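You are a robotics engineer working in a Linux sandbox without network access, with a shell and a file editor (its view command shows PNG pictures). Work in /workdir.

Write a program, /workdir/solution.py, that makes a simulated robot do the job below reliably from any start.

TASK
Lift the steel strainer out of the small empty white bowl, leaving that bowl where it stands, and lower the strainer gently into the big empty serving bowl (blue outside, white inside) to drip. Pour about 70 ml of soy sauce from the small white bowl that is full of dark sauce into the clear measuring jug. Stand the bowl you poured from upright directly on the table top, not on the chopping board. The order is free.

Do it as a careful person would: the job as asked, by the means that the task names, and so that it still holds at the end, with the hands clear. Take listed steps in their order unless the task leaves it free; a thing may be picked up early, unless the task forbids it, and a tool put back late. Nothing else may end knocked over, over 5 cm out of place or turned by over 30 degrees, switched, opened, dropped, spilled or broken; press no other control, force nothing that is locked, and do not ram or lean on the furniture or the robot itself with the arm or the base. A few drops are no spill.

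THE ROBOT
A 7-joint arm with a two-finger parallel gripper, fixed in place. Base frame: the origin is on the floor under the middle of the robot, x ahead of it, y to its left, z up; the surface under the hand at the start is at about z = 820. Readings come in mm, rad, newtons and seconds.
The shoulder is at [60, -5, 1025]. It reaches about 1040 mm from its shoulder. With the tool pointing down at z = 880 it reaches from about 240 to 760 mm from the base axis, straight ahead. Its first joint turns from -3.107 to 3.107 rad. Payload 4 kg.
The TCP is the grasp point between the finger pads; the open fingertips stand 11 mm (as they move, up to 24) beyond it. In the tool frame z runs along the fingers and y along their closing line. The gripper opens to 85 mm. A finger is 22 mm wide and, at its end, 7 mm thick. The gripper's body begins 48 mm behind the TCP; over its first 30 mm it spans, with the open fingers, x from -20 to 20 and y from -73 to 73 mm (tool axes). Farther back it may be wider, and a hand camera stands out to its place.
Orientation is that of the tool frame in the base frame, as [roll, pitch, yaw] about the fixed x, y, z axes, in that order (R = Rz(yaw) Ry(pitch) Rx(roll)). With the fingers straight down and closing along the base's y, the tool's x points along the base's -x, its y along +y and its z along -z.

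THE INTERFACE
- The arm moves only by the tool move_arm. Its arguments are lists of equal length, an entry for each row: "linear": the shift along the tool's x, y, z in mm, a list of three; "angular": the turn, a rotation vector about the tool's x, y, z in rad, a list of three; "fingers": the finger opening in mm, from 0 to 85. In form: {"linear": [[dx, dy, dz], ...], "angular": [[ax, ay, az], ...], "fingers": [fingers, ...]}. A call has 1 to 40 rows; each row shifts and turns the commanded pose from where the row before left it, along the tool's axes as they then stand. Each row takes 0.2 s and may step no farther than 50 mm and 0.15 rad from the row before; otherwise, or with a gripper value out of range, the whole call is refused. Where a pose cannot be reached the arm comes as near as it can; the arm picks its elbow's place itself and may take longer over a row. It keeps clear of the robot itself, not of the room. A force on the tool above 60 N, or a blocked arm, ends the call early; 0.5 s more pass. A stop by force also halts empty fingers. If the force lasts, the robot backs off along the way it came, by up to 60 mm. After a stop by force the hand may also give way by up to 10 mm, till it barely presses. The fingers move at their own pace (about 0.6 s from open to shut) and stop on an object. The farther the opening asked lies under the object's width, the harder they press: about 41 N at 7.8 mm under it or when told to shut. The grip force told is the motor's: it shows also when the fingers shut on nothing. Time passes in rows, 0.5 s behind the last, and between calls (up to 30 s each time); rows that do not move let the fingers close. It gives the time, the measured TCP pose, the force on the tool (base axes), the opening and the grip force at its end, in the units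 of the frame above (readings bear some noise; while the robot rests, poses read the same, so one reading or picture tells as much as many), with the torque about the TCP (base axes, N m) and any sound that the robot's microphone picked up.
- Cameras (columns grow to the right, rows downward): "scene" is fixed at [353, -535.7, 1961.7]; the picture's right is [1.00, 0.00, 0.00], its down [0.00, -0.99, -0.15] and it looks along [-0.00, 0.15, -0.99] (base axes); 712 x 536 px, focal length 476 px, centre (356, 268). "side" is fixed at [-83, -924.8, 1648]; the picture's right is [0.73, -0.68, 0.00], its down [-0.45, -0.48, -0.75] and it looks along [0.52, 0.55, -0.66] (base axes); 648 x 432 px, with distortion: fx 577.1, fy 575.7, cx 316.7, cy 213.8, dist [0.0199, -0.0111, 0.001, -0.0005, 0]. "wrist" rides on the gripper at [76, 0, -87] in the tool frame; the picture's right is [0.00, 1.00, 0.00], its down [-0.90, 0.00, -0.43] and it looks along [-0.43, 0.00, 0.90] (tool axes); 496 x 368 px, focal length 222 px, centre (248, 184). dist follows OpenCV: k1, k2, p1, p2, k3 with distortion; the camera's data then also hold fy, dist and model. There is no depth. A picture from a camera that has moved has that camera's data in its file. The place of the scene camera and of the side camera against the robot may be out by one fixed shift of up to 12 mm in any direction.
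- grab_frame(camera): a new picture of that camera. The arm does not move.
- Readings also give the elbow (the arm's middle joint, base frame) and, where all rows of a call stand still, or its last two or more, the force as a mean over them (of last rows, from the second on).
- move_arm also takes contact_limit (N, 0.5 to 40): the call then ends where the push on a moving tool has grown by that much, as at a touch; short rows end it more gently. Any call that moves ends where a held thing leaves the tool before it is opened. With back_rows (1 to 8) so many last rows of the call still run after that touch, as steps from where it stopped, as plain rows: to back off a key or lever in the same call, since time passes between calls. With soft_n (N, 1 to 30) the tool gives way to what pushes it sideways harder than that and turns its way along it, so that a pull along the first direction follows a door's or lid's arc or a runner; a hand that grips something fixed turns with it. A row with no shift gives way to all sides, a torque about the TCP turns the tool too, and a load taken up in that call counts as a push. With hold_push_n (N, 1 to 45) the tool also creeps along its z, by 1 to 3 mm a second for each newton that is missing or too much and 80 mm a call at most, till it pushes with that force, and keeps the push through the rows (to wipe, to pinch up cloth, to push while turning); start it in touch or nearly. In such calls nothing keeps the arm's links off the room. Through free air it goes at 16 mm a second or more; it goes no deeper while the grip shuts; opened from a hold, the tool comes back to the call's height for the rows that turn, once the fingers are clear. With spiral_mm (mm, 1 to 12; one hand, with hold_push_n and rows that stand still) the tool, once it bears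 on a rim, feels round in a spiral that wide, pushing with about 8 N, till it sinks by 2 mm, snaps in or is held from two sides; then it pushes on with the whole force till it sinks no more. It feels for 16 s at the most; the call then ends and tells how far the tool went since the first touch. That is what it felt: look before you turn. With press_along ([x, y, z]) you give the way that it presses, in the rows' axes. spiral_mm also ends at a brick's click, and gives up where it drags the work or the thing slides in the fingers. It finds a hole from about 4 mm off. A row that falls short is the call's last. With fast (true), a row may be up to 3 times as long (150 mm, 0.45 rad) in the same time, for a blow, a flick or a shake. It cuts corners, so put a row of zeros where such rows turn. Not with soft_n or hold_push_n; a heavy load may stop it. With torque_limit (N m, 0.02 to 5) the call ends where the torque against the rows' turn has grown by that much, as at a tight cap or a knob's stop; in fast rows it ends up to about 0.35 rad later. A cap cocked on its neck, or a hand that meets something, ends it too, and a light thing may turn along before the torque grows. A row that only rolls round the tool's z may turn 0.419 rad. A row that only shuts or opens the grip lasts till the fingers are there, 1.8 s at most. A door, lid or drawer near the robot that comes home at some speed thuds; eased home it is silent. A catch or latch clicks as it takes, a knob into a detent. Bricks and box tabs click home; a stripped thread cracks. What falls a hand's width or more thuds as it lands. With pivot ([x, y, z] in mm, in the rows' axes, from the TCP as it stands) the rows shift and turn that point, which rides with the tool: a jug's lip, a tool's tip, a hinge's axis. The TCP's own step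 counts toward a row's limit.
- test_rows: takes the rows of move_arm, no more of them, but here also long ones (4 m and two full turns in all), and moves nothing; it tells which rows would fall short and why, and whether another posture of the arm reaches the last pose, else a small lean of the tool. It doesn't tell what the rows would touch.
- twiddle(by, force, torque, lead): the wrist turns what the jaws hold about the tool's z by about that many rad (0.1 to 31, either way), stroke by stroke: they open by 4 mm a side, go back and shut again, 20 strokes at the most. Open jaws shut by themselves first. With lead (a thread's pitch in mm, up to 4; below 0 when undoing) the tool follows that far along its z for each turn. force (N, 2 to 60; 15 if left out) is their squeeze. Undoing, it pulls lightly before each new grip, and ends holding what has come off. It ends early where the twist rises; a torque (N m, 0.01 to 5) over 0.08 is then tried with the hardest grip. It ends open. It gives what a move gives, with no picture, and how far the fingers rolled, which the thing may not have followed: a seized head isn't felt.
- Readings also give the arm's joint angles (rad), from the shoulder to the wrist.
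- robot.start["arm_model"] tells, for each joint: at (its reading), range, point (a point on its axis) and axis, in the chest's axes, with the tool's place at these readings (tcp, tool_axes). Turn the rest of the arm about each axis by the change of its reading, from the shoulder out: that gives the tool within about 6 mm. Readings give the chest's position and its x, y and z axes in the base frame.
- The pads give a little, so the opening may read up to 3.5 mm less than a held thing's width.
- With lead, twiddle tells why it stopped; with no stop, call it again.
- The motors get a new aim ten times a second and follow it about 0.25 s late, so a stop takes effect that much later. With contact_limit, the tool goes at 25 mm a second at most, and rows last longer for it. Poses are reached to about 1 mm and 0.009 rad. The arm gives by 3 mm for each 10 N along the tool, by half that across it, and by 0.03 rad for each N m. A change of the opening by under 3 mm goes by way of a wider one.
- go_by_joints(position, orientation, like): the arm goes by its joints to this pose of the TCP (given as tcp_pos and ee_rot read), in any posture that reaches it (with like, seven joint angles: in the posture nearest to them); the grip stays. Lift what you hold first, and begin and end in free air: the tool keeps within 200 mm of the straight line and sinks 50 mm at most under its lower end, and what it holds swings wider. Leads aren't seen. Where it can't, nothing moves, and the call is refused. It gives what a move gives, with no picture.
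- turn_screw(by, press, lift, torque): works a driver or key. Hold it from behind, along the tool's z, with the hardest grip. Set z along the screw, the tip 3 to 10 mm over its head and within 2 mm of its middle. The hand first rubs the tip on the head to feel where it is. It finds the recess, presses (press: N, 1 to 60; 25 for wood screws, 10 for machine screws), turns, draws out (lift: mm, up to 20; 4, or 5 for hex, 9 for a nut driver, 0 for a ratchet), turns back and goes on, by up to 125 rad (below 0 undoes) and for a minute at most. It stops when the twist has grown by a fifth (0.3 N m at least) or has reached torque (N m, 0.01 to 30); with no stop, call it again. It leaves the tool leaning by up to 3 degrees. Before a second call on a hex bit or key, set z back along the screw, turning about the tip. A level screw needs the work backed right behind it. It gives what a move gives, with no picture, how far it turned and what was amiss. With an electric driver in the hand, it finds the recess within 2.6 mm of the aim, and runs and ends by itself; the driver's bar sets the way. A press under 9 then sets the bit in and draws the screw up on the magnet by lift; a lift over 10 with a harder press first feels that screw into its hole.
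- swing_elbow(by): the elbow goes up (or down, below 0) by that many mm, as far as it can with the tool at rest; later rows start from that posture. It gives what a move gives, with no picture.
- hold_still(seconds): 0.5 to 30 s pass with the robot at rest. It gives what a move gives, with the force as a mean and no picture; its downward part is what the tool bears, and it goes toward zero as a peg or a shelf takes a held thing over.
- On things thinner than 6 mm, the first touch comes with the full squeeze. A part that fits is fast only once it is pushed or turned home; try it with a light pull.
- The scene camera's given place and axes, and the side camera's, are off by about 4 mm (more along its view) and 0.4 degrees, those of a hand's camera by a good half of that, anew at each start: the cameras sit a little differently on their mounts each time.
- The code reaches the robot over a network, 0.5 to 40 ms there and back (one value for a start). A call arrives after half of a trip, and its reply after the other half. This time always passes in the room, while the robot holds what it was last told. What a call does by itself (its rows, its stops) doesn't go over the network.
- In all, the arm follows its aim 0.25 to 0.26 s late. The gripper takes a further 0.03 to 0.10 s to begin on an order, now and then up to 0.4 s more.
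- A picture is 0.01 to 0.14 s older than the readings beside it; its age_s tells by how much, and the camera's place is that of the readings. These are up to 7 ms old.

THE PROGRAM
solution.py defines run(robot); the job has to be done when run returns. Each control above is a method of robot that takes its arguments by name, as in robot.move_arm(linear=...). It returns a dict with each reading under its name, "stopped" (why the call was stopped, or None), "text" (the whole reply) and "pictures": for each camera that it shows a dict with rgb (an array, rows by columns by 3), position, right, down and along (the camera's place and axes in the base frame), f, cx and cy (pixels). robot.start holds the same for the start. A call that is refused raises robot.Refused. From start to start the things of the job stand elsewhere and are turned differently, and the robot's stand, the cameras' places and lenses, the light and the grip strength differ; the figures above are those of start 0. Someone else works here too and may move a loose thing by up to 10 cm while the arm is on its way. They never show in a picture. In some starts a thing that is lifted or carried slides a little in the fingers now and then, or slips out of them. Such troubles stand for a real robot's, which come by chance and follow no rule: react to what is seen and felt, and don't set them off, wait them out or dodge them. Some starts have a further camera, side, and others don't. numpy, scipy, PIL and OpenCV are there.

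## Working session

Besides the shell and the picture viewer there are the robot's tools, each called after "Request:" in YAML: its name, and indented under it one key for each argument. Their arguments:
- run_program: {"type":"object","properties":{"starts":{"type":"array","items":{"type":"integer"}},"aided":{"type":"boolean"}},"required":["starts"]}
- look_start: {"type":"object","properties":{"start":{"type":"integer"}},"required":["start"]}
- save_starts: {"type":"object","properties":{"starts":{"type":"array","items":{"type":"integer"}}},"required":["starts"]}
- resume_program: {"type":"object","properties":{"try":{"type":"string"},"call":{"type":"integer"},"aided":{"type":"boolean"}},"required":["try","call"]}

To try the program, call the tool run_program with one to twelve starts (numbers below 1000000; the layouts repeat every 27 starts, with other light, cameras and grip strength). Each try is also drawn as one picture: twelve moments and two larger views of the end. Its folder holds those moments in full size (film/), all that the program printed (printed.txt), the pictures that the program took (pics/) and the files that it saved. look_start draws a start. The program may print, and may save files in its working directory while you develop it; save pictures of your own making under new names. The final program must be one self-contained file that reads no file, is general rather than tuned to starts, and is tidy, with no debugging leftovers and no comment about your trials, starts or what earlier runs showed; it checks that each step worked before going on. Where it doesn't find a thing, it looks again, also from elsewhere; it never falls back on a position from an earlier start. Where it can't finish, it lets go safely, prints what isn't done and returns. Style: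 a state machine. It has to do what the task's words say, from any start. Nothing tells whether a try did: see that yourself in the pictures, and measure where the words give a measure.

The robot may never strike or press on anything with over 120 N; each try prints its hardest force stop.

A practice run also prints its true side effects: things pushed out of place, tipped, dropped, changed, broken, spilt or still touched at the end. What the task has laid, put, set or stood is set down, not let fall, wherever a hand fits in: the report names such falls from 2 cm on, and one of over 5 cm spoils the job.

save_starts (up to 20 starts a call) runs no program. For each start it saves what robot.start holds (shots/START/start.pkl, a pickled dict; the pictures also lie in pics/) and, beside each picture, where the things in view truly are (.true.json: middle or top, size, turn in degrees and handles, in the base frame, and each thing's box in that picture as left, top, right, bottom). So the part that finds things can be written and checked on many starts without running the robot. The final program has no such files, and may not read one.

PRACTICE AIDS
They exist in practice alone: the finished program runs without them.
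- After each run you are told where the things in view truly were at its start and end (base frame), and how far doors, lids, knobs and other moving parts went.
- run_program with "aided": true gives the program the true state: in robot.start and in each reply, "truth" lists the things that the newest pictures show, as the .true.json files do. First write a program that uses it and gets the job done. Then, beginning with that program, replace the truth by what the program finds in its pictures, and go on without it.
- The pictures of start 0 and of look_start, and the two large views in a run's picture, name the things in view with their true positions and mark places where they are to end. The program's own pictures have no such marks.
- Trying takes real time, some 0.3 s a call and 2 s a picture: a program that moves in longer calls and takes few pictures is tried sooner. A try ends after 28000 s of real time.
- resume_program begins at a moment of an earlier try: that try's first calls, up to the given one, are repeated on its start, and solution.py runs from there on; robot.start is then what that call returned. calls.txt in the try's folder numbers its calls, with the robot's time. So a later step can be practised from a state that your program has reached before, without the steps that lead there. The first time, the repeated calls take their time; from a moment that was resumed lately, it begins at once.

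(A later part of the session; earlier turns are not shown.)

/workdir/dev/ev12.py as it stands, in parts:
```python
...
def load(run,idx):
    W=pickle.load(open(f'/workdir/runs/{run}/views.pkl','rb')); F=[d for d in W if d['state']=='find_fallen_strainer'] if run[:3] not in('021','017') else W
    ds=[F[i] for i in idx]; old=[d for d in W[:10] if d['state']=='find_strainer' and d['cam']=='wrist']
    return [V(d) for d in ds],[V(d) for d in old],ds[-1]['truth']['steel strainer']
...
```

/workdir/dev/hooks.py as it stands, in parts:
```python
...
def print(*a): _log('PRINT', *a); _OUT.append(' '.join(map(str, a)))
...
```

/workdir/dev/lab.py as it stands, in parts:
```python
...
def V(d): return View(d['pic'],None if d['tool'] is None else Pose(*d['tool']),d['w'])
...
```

```bash
cd /workdir && cat dev/build.sh; cat dev/hooks.py; cat dev/ev7.py; ls runs | tail -60; cat src/a_head.py
```

```text
cd /workdir; cat src/[a-z]_*.py > dev/sol.py
if [ "$1" = final ]; then grep -v '\.note = \|Strainer\.rough = ' dev/sol.py > solution.py; else cat dev/sol.py dev/hooks.py > solution.py; fi
python3 -m py_compile solution.py


# ================= practice harness (not part of the final program)
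import pickle as _pk, builtins as _b, time as _t
_LOG = open('log.txt', 'w'); _VIEWS = []; _TRUTH = {}; _OUT = []
np.set_printoptions(precision=2, suppress=True, linewidth=200)
def _log(*a): _b.print(*a, file=_LOG, flush=True)
def print(*a): _log('PRINT', *a); _OUT.append(' '.join(map(str, a)))
def _r(x): return np.round(np.array(x, float), 2).tolist()
_plain_run = run
def run(robot):
    job = Job(robot); arm = job.arm; cur = ['']
    def note_truth(r):
        for t in r.get('truth', []):
            n = t['name']
            if n == 'small bowl':
                if 'home' in _TRUTH and gap(t['centre'], _TRUTH['home']) < 75: n = 'empty bowl'
            if n == 'steel strainer': _TRUTH.setdefault('home', t['centre'])
            _TRUTH[n] = t
    for _ in range(2): note_truth(robot.start)
    for name in ('move_arm', 'go_by_joints', 'hold_still', 'grab_frame'):
        def wrapf(f, name=name):
            def g(**kw):
                try: r = f(**kw)
                except robot.Refused as e: _log('  REFUSED', name, e); raise
                note_truth(r)
                if name == 'grab_frame':
                    _VIEWS.append(dict(pic=r['pictures'][kw['camera']], tool=tuple(arm.measured) if kw['camera'] == 'wrist' else None, w=arm.width, state=cur[0], cam=kw['camera'], truth=dict(_TRUTH),
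                                       inside=job.hold and tuple(job.hold.inside), offset=job.hold and job.hold.offset))
                    _log('  pic', len(_VIEWS) - 1, kw['camera'])
                else:
                    _log(' ', name[:4], r['t'], r['tcp_pos'], 'F', r.get('mean force', r['force']), 'w', r['width'], r['stopped'] or '', 'SHORT' if any(k.startswith('out of') for k in r) else '', _r(r['joint angles']))
                return r
            return g
        setattr(robot, name, wrapf(getattr(robot, name)))
    for K in (ServingBowl, Pot, Jug, SauceBowl, Strainer):
        def wm(K=K, f=K.measure):
            def g(view, guess):
                p = f(view, guess); _log('   measure', K.name, _r(guess[:2]), '->', p and (_r(p.place[:2]), round(bearing(p.axes[:, 0]) / DEG, 1)), _r(getattr(K, 'note', ())))
                return p
            return g
        K.measure = staticmethod(wm())
    sc = Strainer.confirm
    def conf(view, pose):
        r = sc(view, pose); _log('   confirm', _r(Strainer.note)); return r
    Strainer.confirm = staticmethod(conf)
    sa = Jug.still_at
    def still(view, place):
        r = sa(view, place); _log('   still', round(float(Jug.note), 2)); return r
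    Jug.still_at = staticmethod(still)
    up0 = Hold.update; in0 = Hold.__init__
    def init(h, *a):
        in0(h, *a); h.first = h.inside; _log('   hold', _r(h.offset), round(h.first_agreement, 2))
    def up(h, view):
        up0(h, view); p = view.tool @ h.inside; t = _TRUTH.get('steel strainer' if h.kind is Strainer else 'small bowl')
        mid = p.point((47.5, 0, -22) if h.kind is Strainer else (0, 0, -21))
        h.total = _r(spin_vector(h.inside.axes @ h.first.axes.T) / DEG)
        _log('   track', h.total, _r(h.inside.point(h.grip.pinch) - h.first.point(h.grip.pinch)), 'tilt', round(np.arccos(min(1, p.axes[2, 2])) / DEG, 1), _r(getattr(h, 'note', (0, 0))[1]), *(('TRUE tilt', t['tilt'], 'err', np.round(mid - t['centre'])) if t else ()))
    Hold.update = up; Hold.__init__ = init
    for name in [n for n in vars(Job) if n in ('choose','recover','finish','report','find_strainer','grip_strainer','lift_strainer','carry_strainer','lower_strainer','check_strainer','find_bowl','grip_bowl','lift_bowl','carry_to_jug','pour','put_down','check_bowl','check_jug','find_fallen_strainer','put_back','release','give_up','weigh','let_go')]:
        def ws(f, name=name):
            def g(*a):
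                if name not in ('watch_jug', 'weigh', 'let_go'): cur[0] = name; _log('STATE', name, arm.reading['t'])
                if name == 'let_go' and np.abs(job.hold.total).max() > 3: _OUT.append(f'slid {job.hold.kind.name} {job.hold.total}')
                job.note = None
                try: r = f(*a)
                finally:
                    if job.note is not None: _log('   note', name, job.note); job.note = None
                if name == 'weigh': _log('   weigh', (30 * a[0],), round(r, 1), 'tilt', round(job.pour_tilt / DEG, 1), 'load', job.load)
                if name in ('find_strainer', 'check_strainer', 'check_bowl'): _log('   notes', getattr(Strainer, 'rough', ''), _r(SauceBowl.note) if hasattr(SauceBowl, 'note') else '')
                return r
            g.__name__ = name
            return g
        setattr(job, name, ws(getattr(job, name)))
    try: job.run()
    finally:
        _pk.dump(_VIEWS, open('views.pkl', 'wb'))
        _b.print(' | '.join(_OUT), f'tilt {job.pour_tilt / DEG:.1f}')
from lab import *
np.set_printoptions(precision=1,suppress=True,linewidth=220)
for f in sorted(glob.glob('/workdir/runs/023_*/views.pkl'))+sorted(glob.glob('/workdir/runs/018_*/views.pkl')):
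    W=pickle.load(open(f,'rb')); last=None; out=[]; n=0
    for i,d in enumerate(W):
        if d['cam']!='wrist' or not d['inside']: continue
        k='steel strainer' if d['w']>15 else 'small bowl'
        t=d['truth'].get(k)
        if not t: continue
        tool=Pose(*d['tool']); c=tool.inverse().point(np.array(t['centre'],float))
        if np.linalg.norm(c)>130: continue
        n+=1
        if last is None or last[0]!=k: last=(k,c); out.append(f'\n    {k[:7]} {c}'); continue
        if np.linalg.norm(c-last[1])>2.3: out.append(f"{i}:{d['state'][:7]}{c-last[1]}w{d['w']}"); last=(k,c)
    print(f.split('/')[-2],n,' '.join(out))
027_start0
027_start13
027_start27
027_start38
028_start0
028_start11
028_start2
028_start27
028_start4
029_start137
029_start141
029_start147
029_start149
029_start150
029_start151
029_start152
029_start153
029_start154
029_start155
029_start156
029_start157
030_start200
030_start201
030_start202
030_start203
030_start204
030_start205
030_start206
030_start207
030_start208
030_start209
030_start210
030_start211
031_start124
031_start137
031_start141
031_start147
031_start148
031_start201
031_start203
031_start205
031_start27
032_start137
032_start141
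032_start147
032_start148
032_start201
032_start205
033_start212
033_start213
033_start214
033_start215
033_start216
033_start217
033_start218
033_start219
033_start220
033_start221
033_start222
033_start223
"""Move the strainer to the serving bowl, pour 70 ml of soy sauce into the jug, stand the bowl on the table.

Lengths are in mm, angles in rad, forces in N; places are in the robot's base frame.
"""
import enum
import functools
import itertools
from typing import NamedTuple

import cv2
import numpy as np
from scipy import ndimage
from scipy.spatial.transform import Rotation

UP = np.array([0.0, 0.0, 1.0])
DEG = np.pi / 180

TABLE = 820.0                  # height of the table top
BOARD = 4.0                    # thickness of the chopping board
SAFE_HEIGHT = 1100.0           # the empty hand travels at or above this height
VIEWING_HEIGHT = 1045.0        # and looks round from no lower than this

POUR_ML = 70.0
GULP_ML = 10.0                 # sauce leaves the lip in gulps of about this much
SAUCE_N_PER_ML = 1.13 * 9.81e-3
ML_PER_RAD = 4.4 / DEG         # sauce that leaves the bowl for a further tilt, once it flows

FINGERTIP = 24.0               # shut fingertips beyond the TCP
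EMPTY_WIDTH = 0.8              # fingers that read less hold nothing
WRIST_CAMERA = np.array([76.0, 0.0, -87.0])
WRIST_CAMERA_PITCH = 0.444

BOWL_RADIUS, BOWL_HEIGHT = 51.0, 42.0
BOWL_WALL = 16 * DEG           # lean of a small bowl's wall under its lip
SAUCE_RADIUS, SAUCE_BELOW_LIP = 43.0, 12.5
JUG_RADIUS, JUG_HEIGHT, JUG_FOOT_RADII = 58.0, 145.0, (41.5, 49.0)
SERVING_RADIUS, SERVING_HEIGHT, SERVING_FLOOR = 123.5, 100.0, 11.0
POT_RADIUS, POT_HEIGHT = 124.5, 111.0
BASKET_RADIUS, BASKET_DEPTH, BASKET_FOOT_RADIUS = 38.5, 46.0, 28.0


class Setback(Exception):
    """A step did not work out."""


# ---------------------------------------------------------------- geometry

def heading(angle):
    """Level unit vector(s) at that angle from the x axis."""
    angle = np.asarray(angle, float)
    return np.stack([np.cos(angle), np.sin(angle), np.zeros_like(angle)], axis=-1)


def bearing(vector):
    return np.arctan2(vector[1], vector[0])


def wrap(angle):
    return (angle + np.pi) % (2 * np.pi) - np.pi


def spin(rotation_vector):
    return Rotation.from_rotvec(rotation_vector).as_matrix()


def spin_vector(matrix):
    return Rotation.from_matrix(matrix).as_rotvec()


def at_height(point, z):
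    return np.array([point[0], point[1], z], float)


def gap(a, b):
    """Distance in plan view."""
    return float(np.hypot(a[0] - b[0], a[1] - b[1]))


class Pose(NamedTuple):
    place: np.ndarray
    axes: np.ndarray

    @staticmethod
    def aimed(place, z_axis, y_axis):
        return Pose(np.array(place, float), np.column_stack([np.cross(y_axis, z_axis), y_axis, z_axis]))

    def __matmul__(self, inner):
        return Pose(self.point(inner.place), self.axes @ inner.axes)

    def inverse(self):
        return Pose(-self.axes.T @ self.place, self.axes.T)

    def point(self, local):
        return self.place + np.asarray(local) @ self.axes.T

    def shifted(self, by):
        return Pose(self.place + by, self.axes)

    def backed(self, distance):
        """Drawn back along its own z axis."""
        return self.shifted(-distance * self.axes[:, 2])

    def toward(self, goal, share):
        turn = spin(share * spin_vector(goal.axes @ self.axes.T))
        return Pose(self.place + share * (goal.place - self.place), turn @ self.axes)

    def turned(self, rotation_vector, pivot):
        turn = spin(rotation_vector)
        return Pose(pivot + turn @ (self.place - pivot), turn @ self.axes)
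```

```bash
cd /workdir && cat src/b_arm.py src/e_map.py
```

```text
# ---------------------------------------------------------------- the arm

class ArmModel:
    """Kinematics from the joint axes that the robot reports."""

    WRIST_TO_TCP = 310.0
    SLACK = np.array([0.12] * 6 + [0.6])     # kept from the joints' ends

    def __init__(self, start):
        model = start["arm_model"]
        chest = Pose(np.array(start["chest position"], float), np.array(start["chest axes"], float).T)
        self.zero = np.array(model["at"])
        self.limits = np.array(model["range"])
        self.points = chest.point(model["point"])
        self.directions = np.array(model["axis"]) @ chest.axes.T
        self.directions /= np.linalg.norm(self.directions, axis=1, keepdims=True)
        tool_axes = Rotation.from_matrix(np.array(model["tool_axes"]).T).as_matrix()
        self.tool = chest @ Pose(np.array(model["tcp"], float), tool_axes)
        self.shoulder = self.points[0]

    def outward(self, point):
        """Bearing of a point as seen from the shoulder."""
        return bearing(point - self.shoulder)

    def arc(self, start, goal, share):
        """A pose on a way between two that swings round the shoulder."""
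        swing = wrap(self.outward(goal.place) - self.outward(start.place)) * UP
        return start.toward(goal.turned(-swing, self.shoulder), share).turned(share * swing, self.shoulder)

    def forward(self, joints):
        """The tool's pose, and a point on each joint's axis with its direction."""
        link, points, directions = Pose(np.zeros(3), np.eye(3)), [], []
        turns = spin(self.directions * (joints - self.zero)[:, None])
        for point, direction, turn in zip(self.points, self.directions, turns):
            points.append(link.point(point))
            directions.append(link.axes @ direction)
            link = link @ Pose(point - turn @ point, turn)
        return link @ self.tool, np.array(points), np.array(directions)

    def posture(self, pose):
        """Joint angles with the elbow up and not leaning back, or None if the pose is not within easy reach."""
        swing = self.outward(pose.backed(self.WRIST_TO_TCP).place)
        joints = np.array([swing, 0.4, 0.0, 1.3, 0.0, 1.4, wrap(bearing(pose.axes[:, 0]) - swing)])
        for _ in range(30):
            tool, points, directions = self.forward(joints)
            miss = np.r_[(pose.place - tool.place) / 1000, 0.3 * spin_vector(pose.axes @ tool.axes.T), -0.3 * joints[2]]
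            if np.abs(miss).max() < 2e-4:
                joints = wrap(joints)
                slack = np.minimum(joints - self.limits[:, 0], self.limits[:, 1] - joints) - self.SLACK
                return joints if slack.min() > 0 and joints[1] > -0.15 and joints[3] > 0.3 else None
            jacobian = np.vstack([np.cross(directions, tool.place - points).T / 1000, 0.3 * directions.T,
                                  0.3 * np.eye(7)[2]])
            step = jacobian.T @ np.linalg.solve(jacobian @ jacobian.T + 1e-5 * np.eye(7), miss)
            joints = joints + step * min(1.0, 0.4 / np.abs(step).max())
        return None

    def reaches(self, *poses):
        """Whether the arm can pass through these poses in turn."""
        last = None
        for pose in poses:
            joints = self.posture(pose)
            if joints is None or (last is not None and np.abs(joints - last).max() > 2.0):
                return False
            last = joints
        return True


class Arm:
    """Moves in base-frame poses and keeps the latest readings."""

    def __init__(self, robot):
        self.robot = robot
        self.model = ArmModel(robot.start)
        self.reading = robot.start
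        self.pose = self.measured
        self.opening = 85.0

    @property
    def measured(self):
        axes = Rotation.from_euler("xyz", self.reading["ee_rot"]).as_matrix()
        return Pose(np.array(self.reading["tcp_pos"], float), axes)

    @property
    def width(self):
        return self.reading["width"]

    def follow(self, poses, **options):
        """Run one row for each pose. Returns why the arm stopped short, or None."""
        for first in range(0, len(poses), 40):
            steps = []
            for pose in poses[first:first + 40]:
                steps.append(self.pose.inverse() @ pose)
                self.pose = pose
            self.reading = self.robot.move_arm(
                linear=[step.place.tolist() for step in steps],
                angular=[spin_vector(step.axes).tolist() for step in steps],
                fingers=[self.opening] * len(steps), **options)
            fell_short = any(key.startswith("out of reach") for key in self.reading)
            if self.reading["stopped"] or fell_short:
                self.pose = self.measured
                return self.reading["stopped"] or "out of reach"
        return None

    def path(self, goal, step, turn=0.1, pivot=np.zeros(3), eased=True):
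        """Poses up to the goal, in which the pivot (tool axes) runs straight, by at most step and turn a row."""
        start, end = self.pose.point(pivot), goal.point(pivot)
        rotation = spin_vector(self.pose.axes.T @ goal.axes)
        angle = np.linalg.norm(rotation)
        rows = max((np.linalg.norm(end - start) + angle * np.linalg.norm(pivot)) / step, angle / turn)
        rows = max(1, int(np.ceil(rows * (np.pi / 2 if eased else 1))))
        shares = np.arange(1, rows + 1) / rows
        if eased:
            shares = (1 - np.cos(np.pi * shares)) / 2
        all_axes = self.pose.axes @ spin(np.outer(shares, rotation))
        return [Pose(start + share * (end - start) - axes @ pivot, axes) for share, axes in zip(shares, all_axes)]

    def glide(self, goal, step=30.0, turn=0.1, pivot=np.zeros(3), **options):
        stop = self.follow(self.path(goal, step, turn, pivot), **options)
        if stop:
            raise Setback(f"a move ended early ({stop})")

    def feel(self, goal, step, force):
        """Go toward the goal slowly. Returns whether a touch ended the move."""
        return bool(self.follow(self.path(goal, step, eased=False), contact_limit=force))

    def grip(self, *openings):
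        for opening in openings:
            self.opening = float(opening)
            self.follow([self.pose])

    def above(self, pose):
        """The pose raised to the travelling height, and moved in or out as far as the reach demands."""
        raised = pose.shifted(max(0.0, SAFE_HEIGHT - pose.place[2]) * UP)
        for inward in sorted(range(-100, 240, 20), key=abs):
            candidate = raised.shifted(-inward * heading(self.model.outward(pose.place)))
            if self.model.reaches(candidate):
                return candidate
        return raised

    def rise(self):
        if self.pose.place[2] < SAFE_HEIGHT - 1:
            self.glide(self.above(self.pose))

    def travel(self, goal):
        """Take the empty hand over everything on the table to the goal. Returns whether there was a way."""
        self.rise()
        over = self.above(goal)
        if not self.swing(over):
            course = bearing(sum(heading(self.model.outward(pose.place)) for pose in (self.pose, over)))
            halfway = Pose.aimed(at_height(self.model.shoulder + 480 * heading(course), SAFE_HEIGHT + 50), -UP,
                                 heading(course - np.pi / 2))
            if not (self.swing(halfway) and self.swing(over)):
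                return False
        if over.place[2] > goal.place[2]:
            self.glide(goal)
        return True

    def swing(self, goal):
        """Go to the goal by the joints. Returns whether there was a way."""
        joints = self.model.posture(goal)
        if joints is None:
            return False
        try:
            self.reading = self.robot.go_by_joints(
                position=goal.place.tolist(), orientation=Rotation.from_matrix(goal.axes).as_euler("xyz").tolist(),
                like=joints.tolist())
        except self.robot.Refused:
            return False
        self.pose = self.measured if self.reading["stopped"] else goal
        if self.reading["stopped"]:
            raise Setback(f"a move ended early ({self.reading['stopped']})")
        return True

    def viewpoint(self, target, distance, dip=90 * DEG, aside=0.0):
        """A pose from which the hand camera sees the target past the fingers, as near that dip as the reach allows."""
        course = self.model.outward(target) + aside
        for change in sorted(np.arange(-48, 37, 6) * DEG, key=abs):
            sight = np.cos(dip + change) * heading(course) - np.sin(dip + change) * UP
            pitch = dip + change + 12 * DEG - WRIST_CAMERA_PITCH
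            pose = Pose.aimed(target - distance * sight, np.cos(pitch) * heading(course) - np.sin(pitch) * UP,
                              heading(course - np.pi / 2))
            pose = pose.shifted(-pose.axes @ WRIST_CAMERA)
            pose = pose.shifted(max(0.0, VIEWING_HEIGHT - pose.place[2]) * UP)
            if self.model.reaches(pose, self.above(pose)):
                return pose
        return None

    def wait(self, seconds):
        self.reading = self.robot.hold_still(seconds=seconds)

    def weight(self):
        self.wait(30)
        return -self.reading["mean force"][2]

    def look(self, camera="wrist"):
        picture = self.robot.grab_frame(camera=camera)["pictures"][camera]
        return View(picture, self.measured if camera == "wrist" else None, self.width)


# ---------------------------------------------------------------- the table

def plain_mask(view):
    """Greyish regions without edges: table, board, plate, floor."""
    smooth = cv2.GaussianBlur(view.rgb, (0, 0), 1.2) + 10
    logs = np.log(smooth)
    slope = np.hypot(cv2.Sobel(logs, -1, 1, 0), cv2.Sobel(logs, -1, 0, 1)).mean(axis=2) / 8
    limit = max(0.011, 3.5 * np.percentile(slope[view.usable > 0], 20))
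    plain = (slope < limit) & (smooth.min(axis=2) > 0.65 * smooth.max(axis=2)) & (view.usable > 0)
    return cv2.morphologyEx(plain.astype(np.uint8), cv2.MORPH_OPEN, PATCH)


class TableMap:
    """How high things may stand on each cell and where the top is bare, from the hand camera's views."""

    TALLEST = 200.0
    # Balls (x, y, z, radius) in tool axes that enclose the hand.
    HAND = np.array([(0, 20, 8, 15), (0, -20, 8, 15), (0, 33, -28, 20), (0, -33, -28, 20), (0, 52, -68, 22),
                     (0, -52, -68, 22), (0, 0, -75, 40), (80, 0, -100, 25), (-43, 0, -100, 26), (0, 0, -130, 45),
                     (55, 22, -160, 32), (55, -22, -160, 32), (0, 0, -200, 50), (0, 0, -270, 55)], float)

    def __init__(self, views, standing):
        """standing: (place, radius) of upright cylinders known to be there, with place on top of each."""
        corners = np.array([place for place, _ in standing])
        self.grid = Grid(corners.mean(axis=0), 640.0, 5.0)
        points = self.grid.points
        self.tops = np.full(points.shape[:2], TABLE + self.TALLEST)
        self.bare = np.zeros(points.shape[:2], bool)
        between = np.zeros(points.shape[:2], np.uint8)
        cells = ((corners - points[0, 0])[:, :2] / self.grid.cell).astype(np.int32)
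        cv2.fillConvexPoly(between, cv2.convexHull(cells), 1)
        self.covered = np.any([self.grid.within(place, radius) for place, radius in standing], axis=0)
        self.between = between > 0
        colours = [self.add(view) for view in views]
        self.colour = np.median([colour for colour in colours if colour is not None] or [np.ones(3)], axis=0)
        self.bare &= ~self.covered & (ndimage.distance_transform_edt(~self.between) * self.grid.cell < 200)
        for place, radius in sorted(standing, key=lambda cylinder: cylinder[0][2]):
            self.tops[self.grid.within(place, radius)] = place[2]

    def add(self, view):
        """Clear all that the view looks through. Returns the table's colour in it, if it shows the table."""
        _, regions, stats, _ = cv2.connectedComponentsWithStats(plain_mask(view))
        open_view = (regions > 0) & (stats[regions, cv2.CC_STAT_AREA] > 1500)
        for z in TABLE + np.arange(0.0, self.TALLEST, 10.0):
            clear = view.sample(open_view, view.project(self.grid.points + z * UP)) > 0.99
            self.tops[clear] = np.minimum(self.tops[clear], z)
        pixels = view.project(self.grid.points + TABLE * UP)
        region = cv2.remap(regions.astype(np.float32), pixels, None, cv2.INTER_NEAREST).astype(int)
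        counts = np.bincount(region[self.between & ~self.covered], minlength=2)
        top = region == 1 + counts[1:].argmax()
        if top.sum() * self.grid.cell ** 2 < 70000:
            return None
        colours = view.sample(cv2.GaussianBlur(view.rgb, (0, 0), 2), pixels) + 1
        colour = np.median(colours[top], axis=0)
        self.bare |= top & (np.abs(np.log(colours[..., 0] / colours[..., 2] * colour[2] / colour[0])) < 0.08)
        return colour

    def clearance(self, tool, ignoring):
        """The least distance from the hand to anything but the thing at ignoring."""
        others = (self.tops > TABLE + 15) & self.grid.within(tool.place, 280.0)
        others &= ~self.grid.within(ignoring, BOWL_RADIUS + 15)
        balls = tool.point(self.HAND[:, :3])[:, None]
        aside = np.linalg.norm(balls[..., :2] - self.grid.points[others][:, :2], axis=-1)
        above = np.maximum(balls[..., 2] - self.tops[others], 0.0)
        return np.min(np.hypot(aside, above) - self.HAND[:, 3:], initial=100.0)

    def free_places(self, radius, near):
        """Bare places for a thing of that radius, the roomy and near ones first."""
        room = (ndimage.distance_transform_edt(self.bare) * self.grid.cell - radius)[::5, ::5]
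        score = np.minimum(room, 45.0) - 0.06 * self.grid.distances(near)[::5, ::5]
        return self.grid.points[::5, ::5][room > 10][np.argsort(-score[room > 10])]
```

```bash
cd /workdir && sh dev/build.sh && for d in runs/029_* runs/031_* runs/032_*; do echo "$d: $(grep -o 'slid.*' $d/printed.txt | head -2 | tr '\n' ' ')"; done; cat runs/033_start212/printed.txt
```

```text
runs/029_start137: slid strainer [0.29, -6.15, 0.05] | lift_bowl: a move ended early (stopped in row 10: the held thing left the tool; the commanded pose is now the measured one) | slid sauce bowl [2.15, 3.91, 0.87] | Done; about 65 ml poured. tilt 29.4 
runs/029_start141: slid sauce bowl [-3.79, -0.34, -0.01] | Not done: the pour is not as asked: about 47 ml left the bowl tilt 61.4 
runs/029_start147: 
runs/029_start149: slid sauce bowl [4.67, 1.26, -0.01] | Done; about 68 ml poured. tilt 33.3 
runs/029_start150: slid strainer [-3.41, -1.47, -0.79] | Done; about 73 ml poured. tilt 33.1 
runs/029_start151: 
runs/029_start152: slid sauce bowl [-3.38, -0.75, -0.03] | Done; about 65 ml poured. tilt 32.4 
runs/029_start153: 
runs/029_start154: 
runs/029_start155: slid strainer [-1.29, -7.46, -0.12] | slid sauce bowl [-7.14, -0.01, -0.05] | Done; about 74 ml poured. tilt 31.0 
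runs/029_start156: slid sauce bowl [-14.62, -0.28, 0.08] | Done; about 75 ml poured. tilt 32.4 
runs/029_start157: 
runs/031_start124: 
runs/031_start137: 
runs/031_start141: 
runs/031_start147: 
runs/031_start148: 
runs/031_start201: 
runs/031_start203: 
runs/031_start205: 
runs/031_start27: 
runs/032_start137: 
runs/032_start141: 
runs/032_start147: 
runs/032_start148: 
runs/032_start201: 
runs/032_start205: 
put_down: a move ended early (stopped in row 7: the held thing left the tool; the commanded pose is now the measured one)
find_bowl: the sauce bowl is not found
find_bowl: the sauce bowl is not found
Not done: the pour is not as asked (74 ml left the bowl)
Not done: the sauce bowl has not been stood on the table top
The sauce bowl slipped from the fingers on the way, and may have spilt some sauce.
```

Request:
run_program:
  starts: [212,156,155,137]
  aided: true

```text
start 212: the program ran to its end; ended at 646 s after 191 calls; force stops 0; side effects: spilled 11 ml or g; something was spilt; picture: runs/034_start212/film.png
truly, at the start (base frame, mm): steel strainer middle [595.0, -376.0, 851.0], turned 142.0 degrees; serving bowl middle [433.0, -131.0, 870.0], turned 57.0 degrees; small bowl middle [565.0, -674.0, 841.0], turned -82.0 degrees; measuring jug middle [142.0, -370.0, 892.0], turned -159.0 degrees; work table top [587.0, -375.0, 820.0], turned -135.0 degrees
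truly, at the end (base frame, mm): steel strainer middle [416.0, -128.0, 861.0], turned 162.0 degrees; serving bowl middle [433.0, -131.0, 870.0], turned 57.0 degrees; small bowl middle [364.0, -395.0, 841.0], turned 43.0 degrees; measuring jug middle [142.0, -370.0, 892.0], turned -159.0 degrees; work table top [587.0, -375.0, 820.0], turned -135.0 degrees; right table drawer middle [216.0, -450.0, 721.0], slid to 0.0 (shut 0.0, open 320.0)
truly, parts that move: right table drawer slides from 0 (shut) to 320 (open) mm: 0 at the start, 0 to 0 on the way, 0 at the end; left table drawer slides from 0 (shut) to 320 (open) mm: 0 at the start, 0 to 0 on the way, 0 at the end
slid strainer [2.43, -4.03, 0.56] | lift_bowl: a move ended early (stopped in row 10: the held thing left the tool; the commanded pose is now the measured one) | slid sauce bowl [-10.1, -3.78, 0.18] | Done; about 69 ml poured. | The sauce bowl slipped from the fingers on the way, and may have spilt some sauce. tilt 32.7

start 156: the program ran to its end; ended at 505 s after 150 calls; force stops 0; side effects: none; picture: runs/034_start156/film.png
truly, at the start (base frame, mm): steel strainer middle [560.0, -411.0, 851.0], turned 142.0 degrees; serving bowl middle [499.0, -63.0, 870.0], turned 144.0 degrees; small bowl middle [487.0, -566.0, 845.0], turned 13.0 degrees; measuring jug middle [325.0, -309.0, 892.0], turned -92.0 degrees; work table top [552.0, -410.0, 820.0], turned -135.0 degrees
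truly, at the end (base frame, mm): steel strainer middle [481.0, -64.0, 861.0], turned 177.0 degrees; serving bowl middle [499.0, -63.0, 870.0], turned 144.0 degrees; small bowl middle [307.0, -486.0, 841.0], turned 68.0 degrees; measuring jug middle [325.0, -309.0, 892.0], turned -92.0 degrees; work table top [552.0, -410.0, 820.0], turned -135.0 degrees
Done; about 69 ml poured. tilt 32.3

start 155: the program ran to its end; ended at 449 s after 148 calls; force stops 0; side effects: none; picture: runs/034_start155/film.png
truly, at the start (base frame, mm): steel strainer middle [525.0, -376.0, 851.0], turned 142.0 degrees; serving bowl middle [432.0, -36.0, 870.0], turned -146.0 degrees; small bowl middle [461.0, -547.0, 845.0], turned 155.0 degrees; measuring jug middle [172.0, -331.0, 892.0], turned -142.0 degrees; work table top [516.0, -375.0, 820.0], turned -135.0 degrees
truly, at the end (base frame, mm): steel strainer middle [415.0, -39.0, 860.0], turned -166.0 degrees; serving bowl middle [432.0, -36.0, 870.0], turned -146.0 degrees; small bowl middle [422.0, -274.0, 841.0], turned -125.0 degrees; measuring jug middle [172.0, -331.0, 892.0], turned -142.0 degrees; work table top [516.0, -375.0, 820.0], turned -135.0 degrees
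slid sauce bowl [-29.65, 6.14, 0.33] | Done; about 72 ml poured. tilt 30.2

start 137: the program ran to its end; ended at 724 s after 202 calls; force stops 0; side effects: spilled 29 ml or g; something was spilt; picture: runs/034_start137/film.png
truly, at the start (base frame, mm): steel strainer middle [595.0, -376.0, 851.0], turned 142.0 degrees; serving bowl middle [568.0, 19.0, 870.0], turned 130.0 degrees; small bowl middle [609.0, -655.0, 841.0], turned -123.0 degrees; measuring jug middle [302.0, -180.0, 892.0], turned 18.0 degrees; work table top [587.0, -375.0, 820.0], turned -135.0 degrees
truly, at the end (base frame, mm): steel strainer middle [551.0, 18.0, 861.0], turned -177.0 degrees; serving bowl middle [568.0, 19.0, 870.0], turned 130.0 degrees; small bowl middle [448.0, -304.0, 841.0], turned 13.0 degrees; measuring jug middle [302.0, -180.0, 892.0], turned 18.0 degrees; work table top [587.0, -375.0, 820.0], turned -135.0 degrees
lift_bowl: the sauce bowl left the fingers | recover: a move ended early (stopped in row 1: the held thing left the tool; the commanded pose is now the measured one) | slid sauce bowl [2.74, 3.33, 0.59] | Done; about 71 ml poured. | The sauce bowl slipped from the fingers on the way, and may have spilt some sauce. tilt 33.6
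```

```bash
cd /workdir && for s in 212 137 155; do echo "== $s"; awk '/STATE grip_bowl/{p=1} p' runs/034_start$s/log.txt | grep -E "STATE|track|hold \[|left the|PRINT" | cut -c1-170 | head -60; done
```

```text
== 212
STATE grip_bowl 107.8
   hold [-3.6, 1.34, 1.85] 0.96
STATE lift_bowl 139.1
   track [0.0, 0.0, 0.0] [0.0, 0.0, 0.0] tilt 0.3 1.0 TRUE tilt 1 err [-1. -2. -0.]
  move 143.8 [520.1, -651.1, 935.7] F [1.3, -0.4, 0.4] w 0.0 stopped in row 10: the held thing left the tool; the commanded pose is now the measured one  [-0.94, 1.12, 0.
PRINT lift_bowl: a move ended early (stopped in row 10: the held thing left the tool; the commanded pose is now the measured one)
STATE recover 143.8
STATE choose 148.9
STATE find_bowl 150.0
STATE grip_bowl 174.7
   hold [-1.57, 1.02, 7.44] 0.99
STATE lift_bowl 206.1
   track [0.0, 0.0, 0.0] [0.0, 0.0, 0.0] tilt 0.2 0.99 TRUE tilt 0 err [0. 0. 3.]
   track [0.0, 0.0, 0.0] [0.0, 0.0, 0.0] tilt 0.2 0.98 TRUE tilt 0 err [ 0. -0.  3.]
   track [0.0, 0.0, 0.0] [0.0, 0.0, 0.0] tilt 0.2 0.97 TRUE tilt 0 err [-0.  0.  3.]
STATE carry_to_jug 213.9
   track [0.0, 0.0, 0.0] [0.0, 0.0, 0.0] tilt 0.1 0.99 TRUE tilt 0 err [-0.  0.  2.]
   track [-6.09, -0.26, -0.0] [0.0, 0.0, 6.83] tilt 6.4 0.97 TRUE tilt 6 err [0. 0. 1.]
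   track [-6.09, -0.26, -0.0] [0.0, 0.0, 6.83] tilt 0.2 0.92 TRUE tilt 1 err [1. 1. 2.]
   track [-6.09, -0.26, -0.0] [0.0, 0.0, 6.83] tilt 0.2 0.98 TRUE tilt 1 err [1. 0. 1.]
STATE pour 320.8
   track [-6.09, -0.26, -0.0] [0.0, 0.0, 6.83] tilt 10.1 0.96 TRUE tilt 11 err [2. 0. 1.]
   track [-6.09, -0.26, -0.0] [0.0, 0.0, 6.83] tilt 19.9 0.94 TRUE tilt 21 err [ 2. -0.  2.]
   track [-6.09, -0.26, -0.0] [0.0, 0.0, 6.83] tilt 23.2 0.9 TRUE tilt 24 err [ 1. -0.  1.]
   track [-6.09, -0.26, -0.0] [0.0, 0.0, 6.83] tilt 26.4 0.95 TRUE tilt 27 err [ 1. -0.  1.]
   track [-6.09, -0.26, -0.0] [0.0, 0.0, 6.83] tilt 30.9 0.89 TRUE tilt 31 err [ 1. -0.  2.]
   track [-6.09, -0.26, -0.0] [0.0, 0.0, 6.83] tilt 32.5 0.92 TRUE tilt 33 err [ 2. -0.  1.]
   track [-6.09, -0.26, -0.0] [0.0, 0.0, 6.83] tilt 0.2 0.98 TRUE tilt 1 err [0. 0. 1.]
STATE put_down 606.5
   track [-6.09, -0.26, -0.0] [0.0, 0.0, 6.83] tilt 0.2 0.96 TRUE tilt 1 err [0. 1. 2.]
   track [-6.09, -0.26, -0.0] [0.0, 0.0, 6.83] tilt 0.1 0.85 TRUE tilt 1 err [0. 1. 2.]
   track [-10.1, -3.78, 0.18] [-0.02, 0.55, 12.01] tilt 5.5 0.88 TRUE tilt 6 err [-1.  2. -2.]
   track [-10.1, -3.78, 0.18] [-0.02, 0.55, 12.01] tilt 0.2 0.78 TRUE tilt 2 err [-0.  2. -1.]
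   track [-10.1, -3.78, 0.18] [-0.02, 0.55, 12.01] tilt 0.3 0.93 TRUE tilt 2 err [ 0.  2. -2.]
   track [-10.1, -3.78, 0.18] [-0.02, 0.55, 12.01] tilt 0.3 0.94 TRUE tilt 2 err [ 0.  2. -2.]
STATE release 631.3
STATE check_bowl 638.5
STATE check_jug 643.6
STATE choose 646.2
STATE finish 646.2
STATE report 646.2
PRINT Done; about 69 ml poured.
PRINT The sauce bowl slipped from the fingers on the way, and may have spilt some sauce.
== 137
STATE grip_bowl 114.6
   hold [-3.3, 0.65, 1.16] 0.99
STATE lift_bowl 145.8
   track [-1.39, -0.96, -0.62] [-3.99, 0.0, 8.95] tilt 1.8 1.0 TRUE tilt 1 err [ 1. -3. -2.]
PRINT lift_bowl: the sauce bowl left the fingers
STATE recover 150.8
  move 151.5 [556.4, -657.3, 947.1] F [0.0, -0.5, -0.6] w 0.1 stopped in row 1: the held thing left the tool; the commanded pose is now the measured one  [-0.94, 1.01, 0.
PRINT recover: a move ended early (stopped in row 1: the held thing left the tool; the commanded pose is now the measured one)
STATE recover 151.5
STATE choose 155.0
STATE find_bowl 155.8
STATE grip_bowl 182.1
   hold [-3.27, 0.16, 8.15] 0.99
STATE lift_bowl 213.3
   track [0.0, 0.0, 0.0] [0.0, 0.0, 0.0] tilt 0.3 0.97 TRUE tilt 1 err [-1. -1.  3.]
   track [0.0, 0.0, 0.0] [0.0, 0.0, 0.0] tilt 0.3 0.98 TRUE tilt 1 err [-0. -1.  3.]
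   track [0.0, 0.0, 0.0] [0.0, 0.0, 0.0] tilt 0.2 0.97 TRUE tilt 1 err [-1. -1.  3.]
STATE carry_to_jug 221.0
   track [1.6, 1.33, 0.34] [-1.0, 0.0, 4.69] tilt 1.8 0.9 TRUE tilt 1 err [ 2. -2. -0.]
   track [1.6, 1.33, 0.34] [-1.0, 0.0, 4.69] tilt 0.3 0.9 TRUE tilt 2 err [ 2.  1. -1.]
   track [3.98, 0.07, 0.8] [-2.29, -0.2, 11.55] tilt 2.9 0.9 TRUE tilt 2 err [ 0.  4. -5.]
   track [-0.03, 1.49, 0.0] [-1.61, 0.03, 8.31] tilt 4.2 0.64 TRUE tilt 6 err [-1.  2. -2.]
   track [2.44, 1.41, 0.49] [-2.31, 0.04, 12.13] tilt 2.4 0.71 TRUE tilt 2 err [-3.  3. -4.]
STATE pour 333.4
   track [2.44, 1.41, 0.49] [-2.31, 0.04, 12.13] tilt 10.0 0.71 TRUE tilt 14 err [-1.  2. -5.]
   track [4.97, 1.48, 1.0] [-3.68, -0.29, 19.43] tilt 16.8 0.72 TRUE tilt 23 err [ -1.   3. -11.]
   track [4.97, 1.48, 1.0] [-3.68, -0.29, 19.43] tilt 22.9 0.68 TRUE tilt 29 err [ -1.   2. -11.]
   track [4.97, 1.48, 1.0] [-3.68, -0.29, 19.43] tilt 26.0 0.6 TRUE tilt 32 err [  0.   1. -11.]
   track [4.97, 1.48, 1.0] [-3.68, -0.29, 19.43] tilt 29.5 0.59 TRUE tilt 36 err [ -0.   1. -11.]
   track [4.97, 1.48, 1.0] [-3.68, -0.29, 19.43] tilt 30.8 0.61 TRUE tilt 37 err [  0.   1. -11.]
   track [4.97, 1.48, 1.0] [-3.68, -0.29, 19.43] tilt 32.0 0.63 TRUE tilt 38 err [  1.   0. -11.]
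   track [4.97, 1.48, 1.0] [-3.68, -0.29, 19.43] tilt 33.3 0.61 TRUE tilt 40 err [  1.  -0. -11.]
   track [1.7, 1.87, 0.37] [-1.9, 0.58, 9.84] tilt 3.2 0.71 TRUE tilt 6 err [-1.  2. -4.]
STATE put_down 687.9
   track [1.7, 1.87, 0.37] [-1.9, 0.58, 9.84] tilt 0.3 0.72 TRUE tilt 3 err [-2.  2. -3.]
   track [2.74, 3.33, 0.59] [-2.67, 0.45, 14.17] tilt 1.5 0.62 TRUE tilt 4 err [-1.  4. -5.]
   track [2.74, 3.33, 0.59] [-2.67, 0.45, 14.17] tilt 0.1 0.57 TRUE tilt 5 err [-1.  3. -5.]
   track [2.74, 3.33, 0.59] [-2.67, 0.45, 14.17] tilt 0.1 0.56 TRUE tilt 5 err [-2.  3. -5.]
   track [2.74, 3.33, 0.59] [-2.67, 0.45, 14.17] tilt 0.1 0.6 TRUE tilt 5 err [-1.  4. -5.]
STATE release 707.9
STATE check_bowl 715.0
STATE check_jug 721.3
STATE choose 724.0
STATE finish 724.0
STATE report 724.0
PRINT Done; about 71 ml poured.
PRINT The sauce bowl slipped from the fingers on the way, and may have spilt some sauce.
== 155
STATE grip_bowl 113.8
   hold [-2.69, 1.96, 2.22] 0.98
STATE lift_bowl 143.9
   track [-2.52, -0.47, 0.0] [-0.0, 0.0, 9.08] tilt 2.3 1.0 TRUE tilt 2 err [ 1. -1. -1.]
   track [-12.29, -0.41, -0.04] [-0.01, 0.07, 10.77] tilt 9.9 1.0 TRUE tilt 10 err [ 2. -1. -2.]
   track [-12.29, -0.41, -0.04] [-0.01, 0.07, 10.77] tilt 0.2 0.99 TRUE tilt 0 err [ 1. -2. -2.]
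STATE carry_to_jug 153.6
   track [-12.59, 2.66, -0.37] [-0.02, 0.19, 11.32] tilt 3.0 0.99 TRUE tilt 4 err [ 2. -0. -1.]
   track [-12.59, 2.66, -0.37] [-0.02, 0.19, 11.32] tilt 0.2 0.96 TRUE tilt 1 err [ 1. -0. -0.]
   track [-12.59, 2.66, -0.37] [-0.02, 0.19, 11.32] tilt 0.3 0.84 TRUE tilt 1 err [ 1.  1. -1.]
   track [-12.59, 2.66, -0.37] [-0.02, 0.19, 11.32] tilt 0.1 0.99 TRUE tilt 1 err [ 1.  1. -0.]
STATE pour 258.9
   track [-12.59, 2.66, -0.37] [-0.02, 0.19, 11.32] tilt 9.8 1.0 TRUE tilt 10 err [ 1.  1. -1.]
   track [-12.59, 2.66, -0.37] [-0.02, 0.19, 11.32] tilt 19.7 0.86 TRUE tilt 20 err [ 2.  1. -0.]
   track [-12.59, 2.66, -0.37] [-0.02, 0.19, 11.32] tilt 23.1 0.91 TRUE tilt 24 err [ 1.  0. -0.]
   track [-12.59, 2.66, -0.37] [-0.02, 0.19, 11.32] tilt 26.4 0.9 TRUE tilt 27 err [ 1.  1. -1.]
   track [-12.59, 2.66, -0.37] [-0.02, 0.19, 11.32] tilt 30.0 0.97 TRUE tilt 30 err [ 1.  1. -1.]
   track [-12.35, 7.49, -0.91] [0.1, 0.73, 13.7] tilt 4.5 0.99 TRUE tilt 4 err [ 3.  1. -2.]
STATE put_down 410.9
   track [-12.35, 7.49, -0.91] [0.1, 0.73, 13.7] tilt 0.2 0.82 TRUE tilt 1 err [ 2.  1. -2.]
   track [-12.35, 7.49, -0.91] [0.1, 0.73, 13.7] tilt 0.1 0.95 TRUE tilt 1 err [ 1.  2. -1.]
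   track [-15.98, 6.85, -0.6] [0.23, 0.94, 14.69] tilt 3.8 0.99 TRUE tilt 4 err [ 1.  2. -1.]
   track [-15.98, 6.85, -0.6] [0.23, 0.94, 14.69] tilt 0.2 0.4 TRUE tilt 23 err [ 6. 12. 18.]
   track [-15.98, 6.85, -0.6] [0.23, 0.94, 14.69] tilt 0.1 0.32 TRUE tilt 23 err [ 6. 11. 18.]
   track [-29.65, 6.14, 0.33] [1.12, 2.98, 21.8] tilt 13.6 0.72 TRUE tilt 16 err [ 1.  7. -4.]
STATE release 434.1
STATE check_bowl 441.4
STATE check_jug 445.9
STATE choose 448.9
STATE finish 448.9
STATE report 448.9
PRINT Done; about 72 ml poured.
```

```bash
cd /workdir && for d in runs/02[3-9]_* runs/03*; do t=$(grep -E "left the|slip" $d/printed.txt | sed -e 's/a move ended early (stopped in row/row/g' -e 's/: the held thing left the tool; the commanded pose is now the measured one)//g' -e 's/The sauce bowl slipped from.*//' | tr '\n' ' ' | cut -c1-200); [ -n "$t" ] && echo "${d#runs/}: $t"; done; ls -d runs/02[3-9]_* runs/03* | wc -l; ls -d runs/031* runs/032* | tr '\n' ' '
```

```text
023_start137: put_down: the sauce bowl did not land where it should | put_down: the sauce bowl did not land where it should | put_down: the sauce bowl did not land where it should | put_down: the sauce bowl did not
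023_start141: lift_bowl: row 7 | slid sauce bowl [-6.88, 3.12, -0.09] | Done; about 66 ml poured. tilt 34.1 
023_start147: lift_strainer: the strainer left the fingers | recover: row 1 | lower_strainer: row 11 | put_down: a move ended early (out of reach) | put_down: a move ended early (out of reach) | slid sauce bowl [7.
023_start148: lift_bowl: row 10 | slid sauce bowl [-10.83, -0.63, 0.01] | Done; about 77 ml poured. tilt 32.1 
025_start0: dropped [511.0, -483.0, 848.0] tilt 76 | lift_strainer: drop | find_fallen_strainer: the strainer is not near where it left the hand | find_strainer: the strainer is not found | find_strainer: the str
025_start1: dropped [530.0, -434.0, 848.0] tilt 76 | lift_strainer: drop | find_fallen_strainer: the strainer is not near where it left the hand | find_strainer: the strainer is not found | find_strainer: the str
025_start13: dropped [540.0, -440.0, 848.0] tilt 76 | lift_strainer: drop | find_fallen_strainer: the strainer is not near where it left the hand | find_strainer: the strainer is not found | find_strainer: the str
025_start28: dropped [547.0, -442.0, 848.0] tilt 76 | lift_strainer: drop | find_fallen_strainer: the strainer is not near where it left the hand | find_strainer: the strainer is not found | find_strainer: the str
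027_start27: dropped [516.0, -486.0, 848.0] tilt 76 | lift_strainer: drop | lift_strainer: row 7 | grip_strainer: row 10: the force on the tool changed by as much as was asked; the commanded pose now lies on the r
029_start137: slid strainer [0.29, -6.15, 0.05] | lift_bowl: row 10 | slid sauce bowl [2.15, 3.91, 0.87] | Done; about 65 ml poured. tilt 29.4 
029_start141: lift_bowl: row 11 | lift_bowl: row 10 | slid sauce bowl [-3.79, -0.34, -0.01] | Not done: the pour is not as asked: about 47 ml left the bowl tilt 61.4 
030_start201: lift_bowl: the sauce bowl left the fingers 
030_start203: lift_strainer: the strainer left the fingers 
030_start205: lift_bowl: the sauce bowl left the fingers Not done: the pour is not as asked (65 ml left the bowl) 
031_start141: <run_path>.Setback: row 2 
031_start147: <run_path>.Setback: row 1 
033_start212: put_down: row 7 Not done: the pour is not as asked (74 ml left the bowl)  
033_start218: lift_bowl: row 10 lift_bowl: row 10 Not done: the pour is not as asked (58 ml left the bowl)  
034_start137: lift_bowl: the sauce bowl left the fingers | recover: row 1 | slid sauce bowl [2.74, 3.33, 0.59] | Done; about 71 ml poured. |  
034_start212: slid strainer [2.43, -4.03, 0.56] | lift_bowl: row 10 | slid sauce bowl [-10.1, -3.78, 0.18] | Done; about 69 ml poured. |  
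100
runs/031_start124 runs/031_start137 runs/031_start141 runs/031_start147 runs/031_start148 runs/031_start201 runs/031_start203 runs/031_start205 runs/031_start27 runs/032_start137 runs/032_start141 runs/032_start147 runs/032_start148 runs/032_start201 runs/032_start205 
```

```bash
cd /workdir && cat dev/lab.py; grep -n "STATE grip_bowl" -A14 runs/034_start212/log.txt | grep -E "STATE|pic|hold|measure" | cut -c1-160
```

```text
import sys,glob,pickle,importlib.util,numpy as np,cv2,time
sys.path.insert(0,'/workdir/dev')
from common import *
src=''.join(open(f).read() for f in sorted(glob.glob('/workdir/src/[a-z]_*.py')))
open('/workdir/dev/sol.py','w').write(src)
import sol as S
from sol import *
def V(d): return View(d['pic'],None if d['tool'] is None else Pose(*d['tool']),d['w'])
def data(pat='016_start*'):
    for f in sorted(glob.glob(f'/workdir/runs/{pat}/data.pkl')): yield f.split('/')[-2],pickle.load(open(f,'rb'))
def tpos(T,n):
    t=T[n]; c=np.array(t['centre'],float)
    if n=='measuring jug':
        h=np.array(t['handles'][0])-c; h[2]=0; c=c-12*h/np.linalg.norm(h)
    if n=='steel strainer': c=c-47.5*heading(t['yaw']*DEG)
    c[2]=0; return c
97:STATE grip_bowl 107.8
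101-  pic 26 wrist
102-   measure sauce bowl [562.89, -672.91] -> ([563.42, -673.98], np.float64(0.0)) [0.99, 1.0, 1.0, 1.0]
108-  pic 27 wrist
109-   measure sauce bowl [563.42, -673.98] -> ([565.7, -673.43], np.float64(0.0)) [1.0, 0.85, 1.0, 1.0]
144:STATE grip_bowl 174.7
148-  pic 34 wrist
149-   measure sauce bowl [549.12, -665.75] -> ([549.3, -666.99], np.float64(0.0)) [0.99, 1.0, 1.0, 1.0]
155-  pic 35 wrist
156-   measure sauce bowl [549.3, -666.99] -> ([552.37, -665.91], np.float64(0.0)) [0.99, 0.86, 1.0, 0.99]
```

```bash
cd /workdir/dev && cat > v40.py <<'E'
from lab import *
ims=[]
for run,idx in (('034_start212',(26,32,34,35)),('034_start137',None)):
    W=pickle.load(open(f'/workdir/runs/{run}/views.pkl','rb'))
    if idx is None:
        g=[i for i,d in enumerate(W) if d['state']=='grip_bowl']; print(g); idx=(g[0],g[3]-2,g[3],g[4])
    row=[]
    for i in idx:
        d=W[i]; v=V(d); t=d['truth']['small bowl']
        print(run,i,d['state'],t['centre'])
        row.append(cv2.resize(np.asarray(d['pic']['rgb']).astype(np.uint8),(372,276)))
    ims.append(np.hstack(row))
cv2.imwrite('/workdir/dev/v40.png',np.vstack(ims)[...,::-1])
E
python3 v40.py
```

```text
034_start212 26 grip_bowl [565.0, -674.0, 841.0]
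034_start212 32 find_bowl [551.0, -667.0, 841.0]
034_start212 34 grip_bowl [551.0, -667.0, 841.0]
034_start212 35 grip_bowl [551.0, -667.0, 841.0]
[27, 28, 29, 35, 36, 37]
034_start137 27 grip_bowl [609.0, -655.0, 841.0]
034_start137 33 find_bowl [577.0, -657.0, 841.0]
034_start137 35 grip_bowl [577.0, -657.0, 841.0]
034_start137 36 grip_bowl [577.0, -657.0, 841.0]
```

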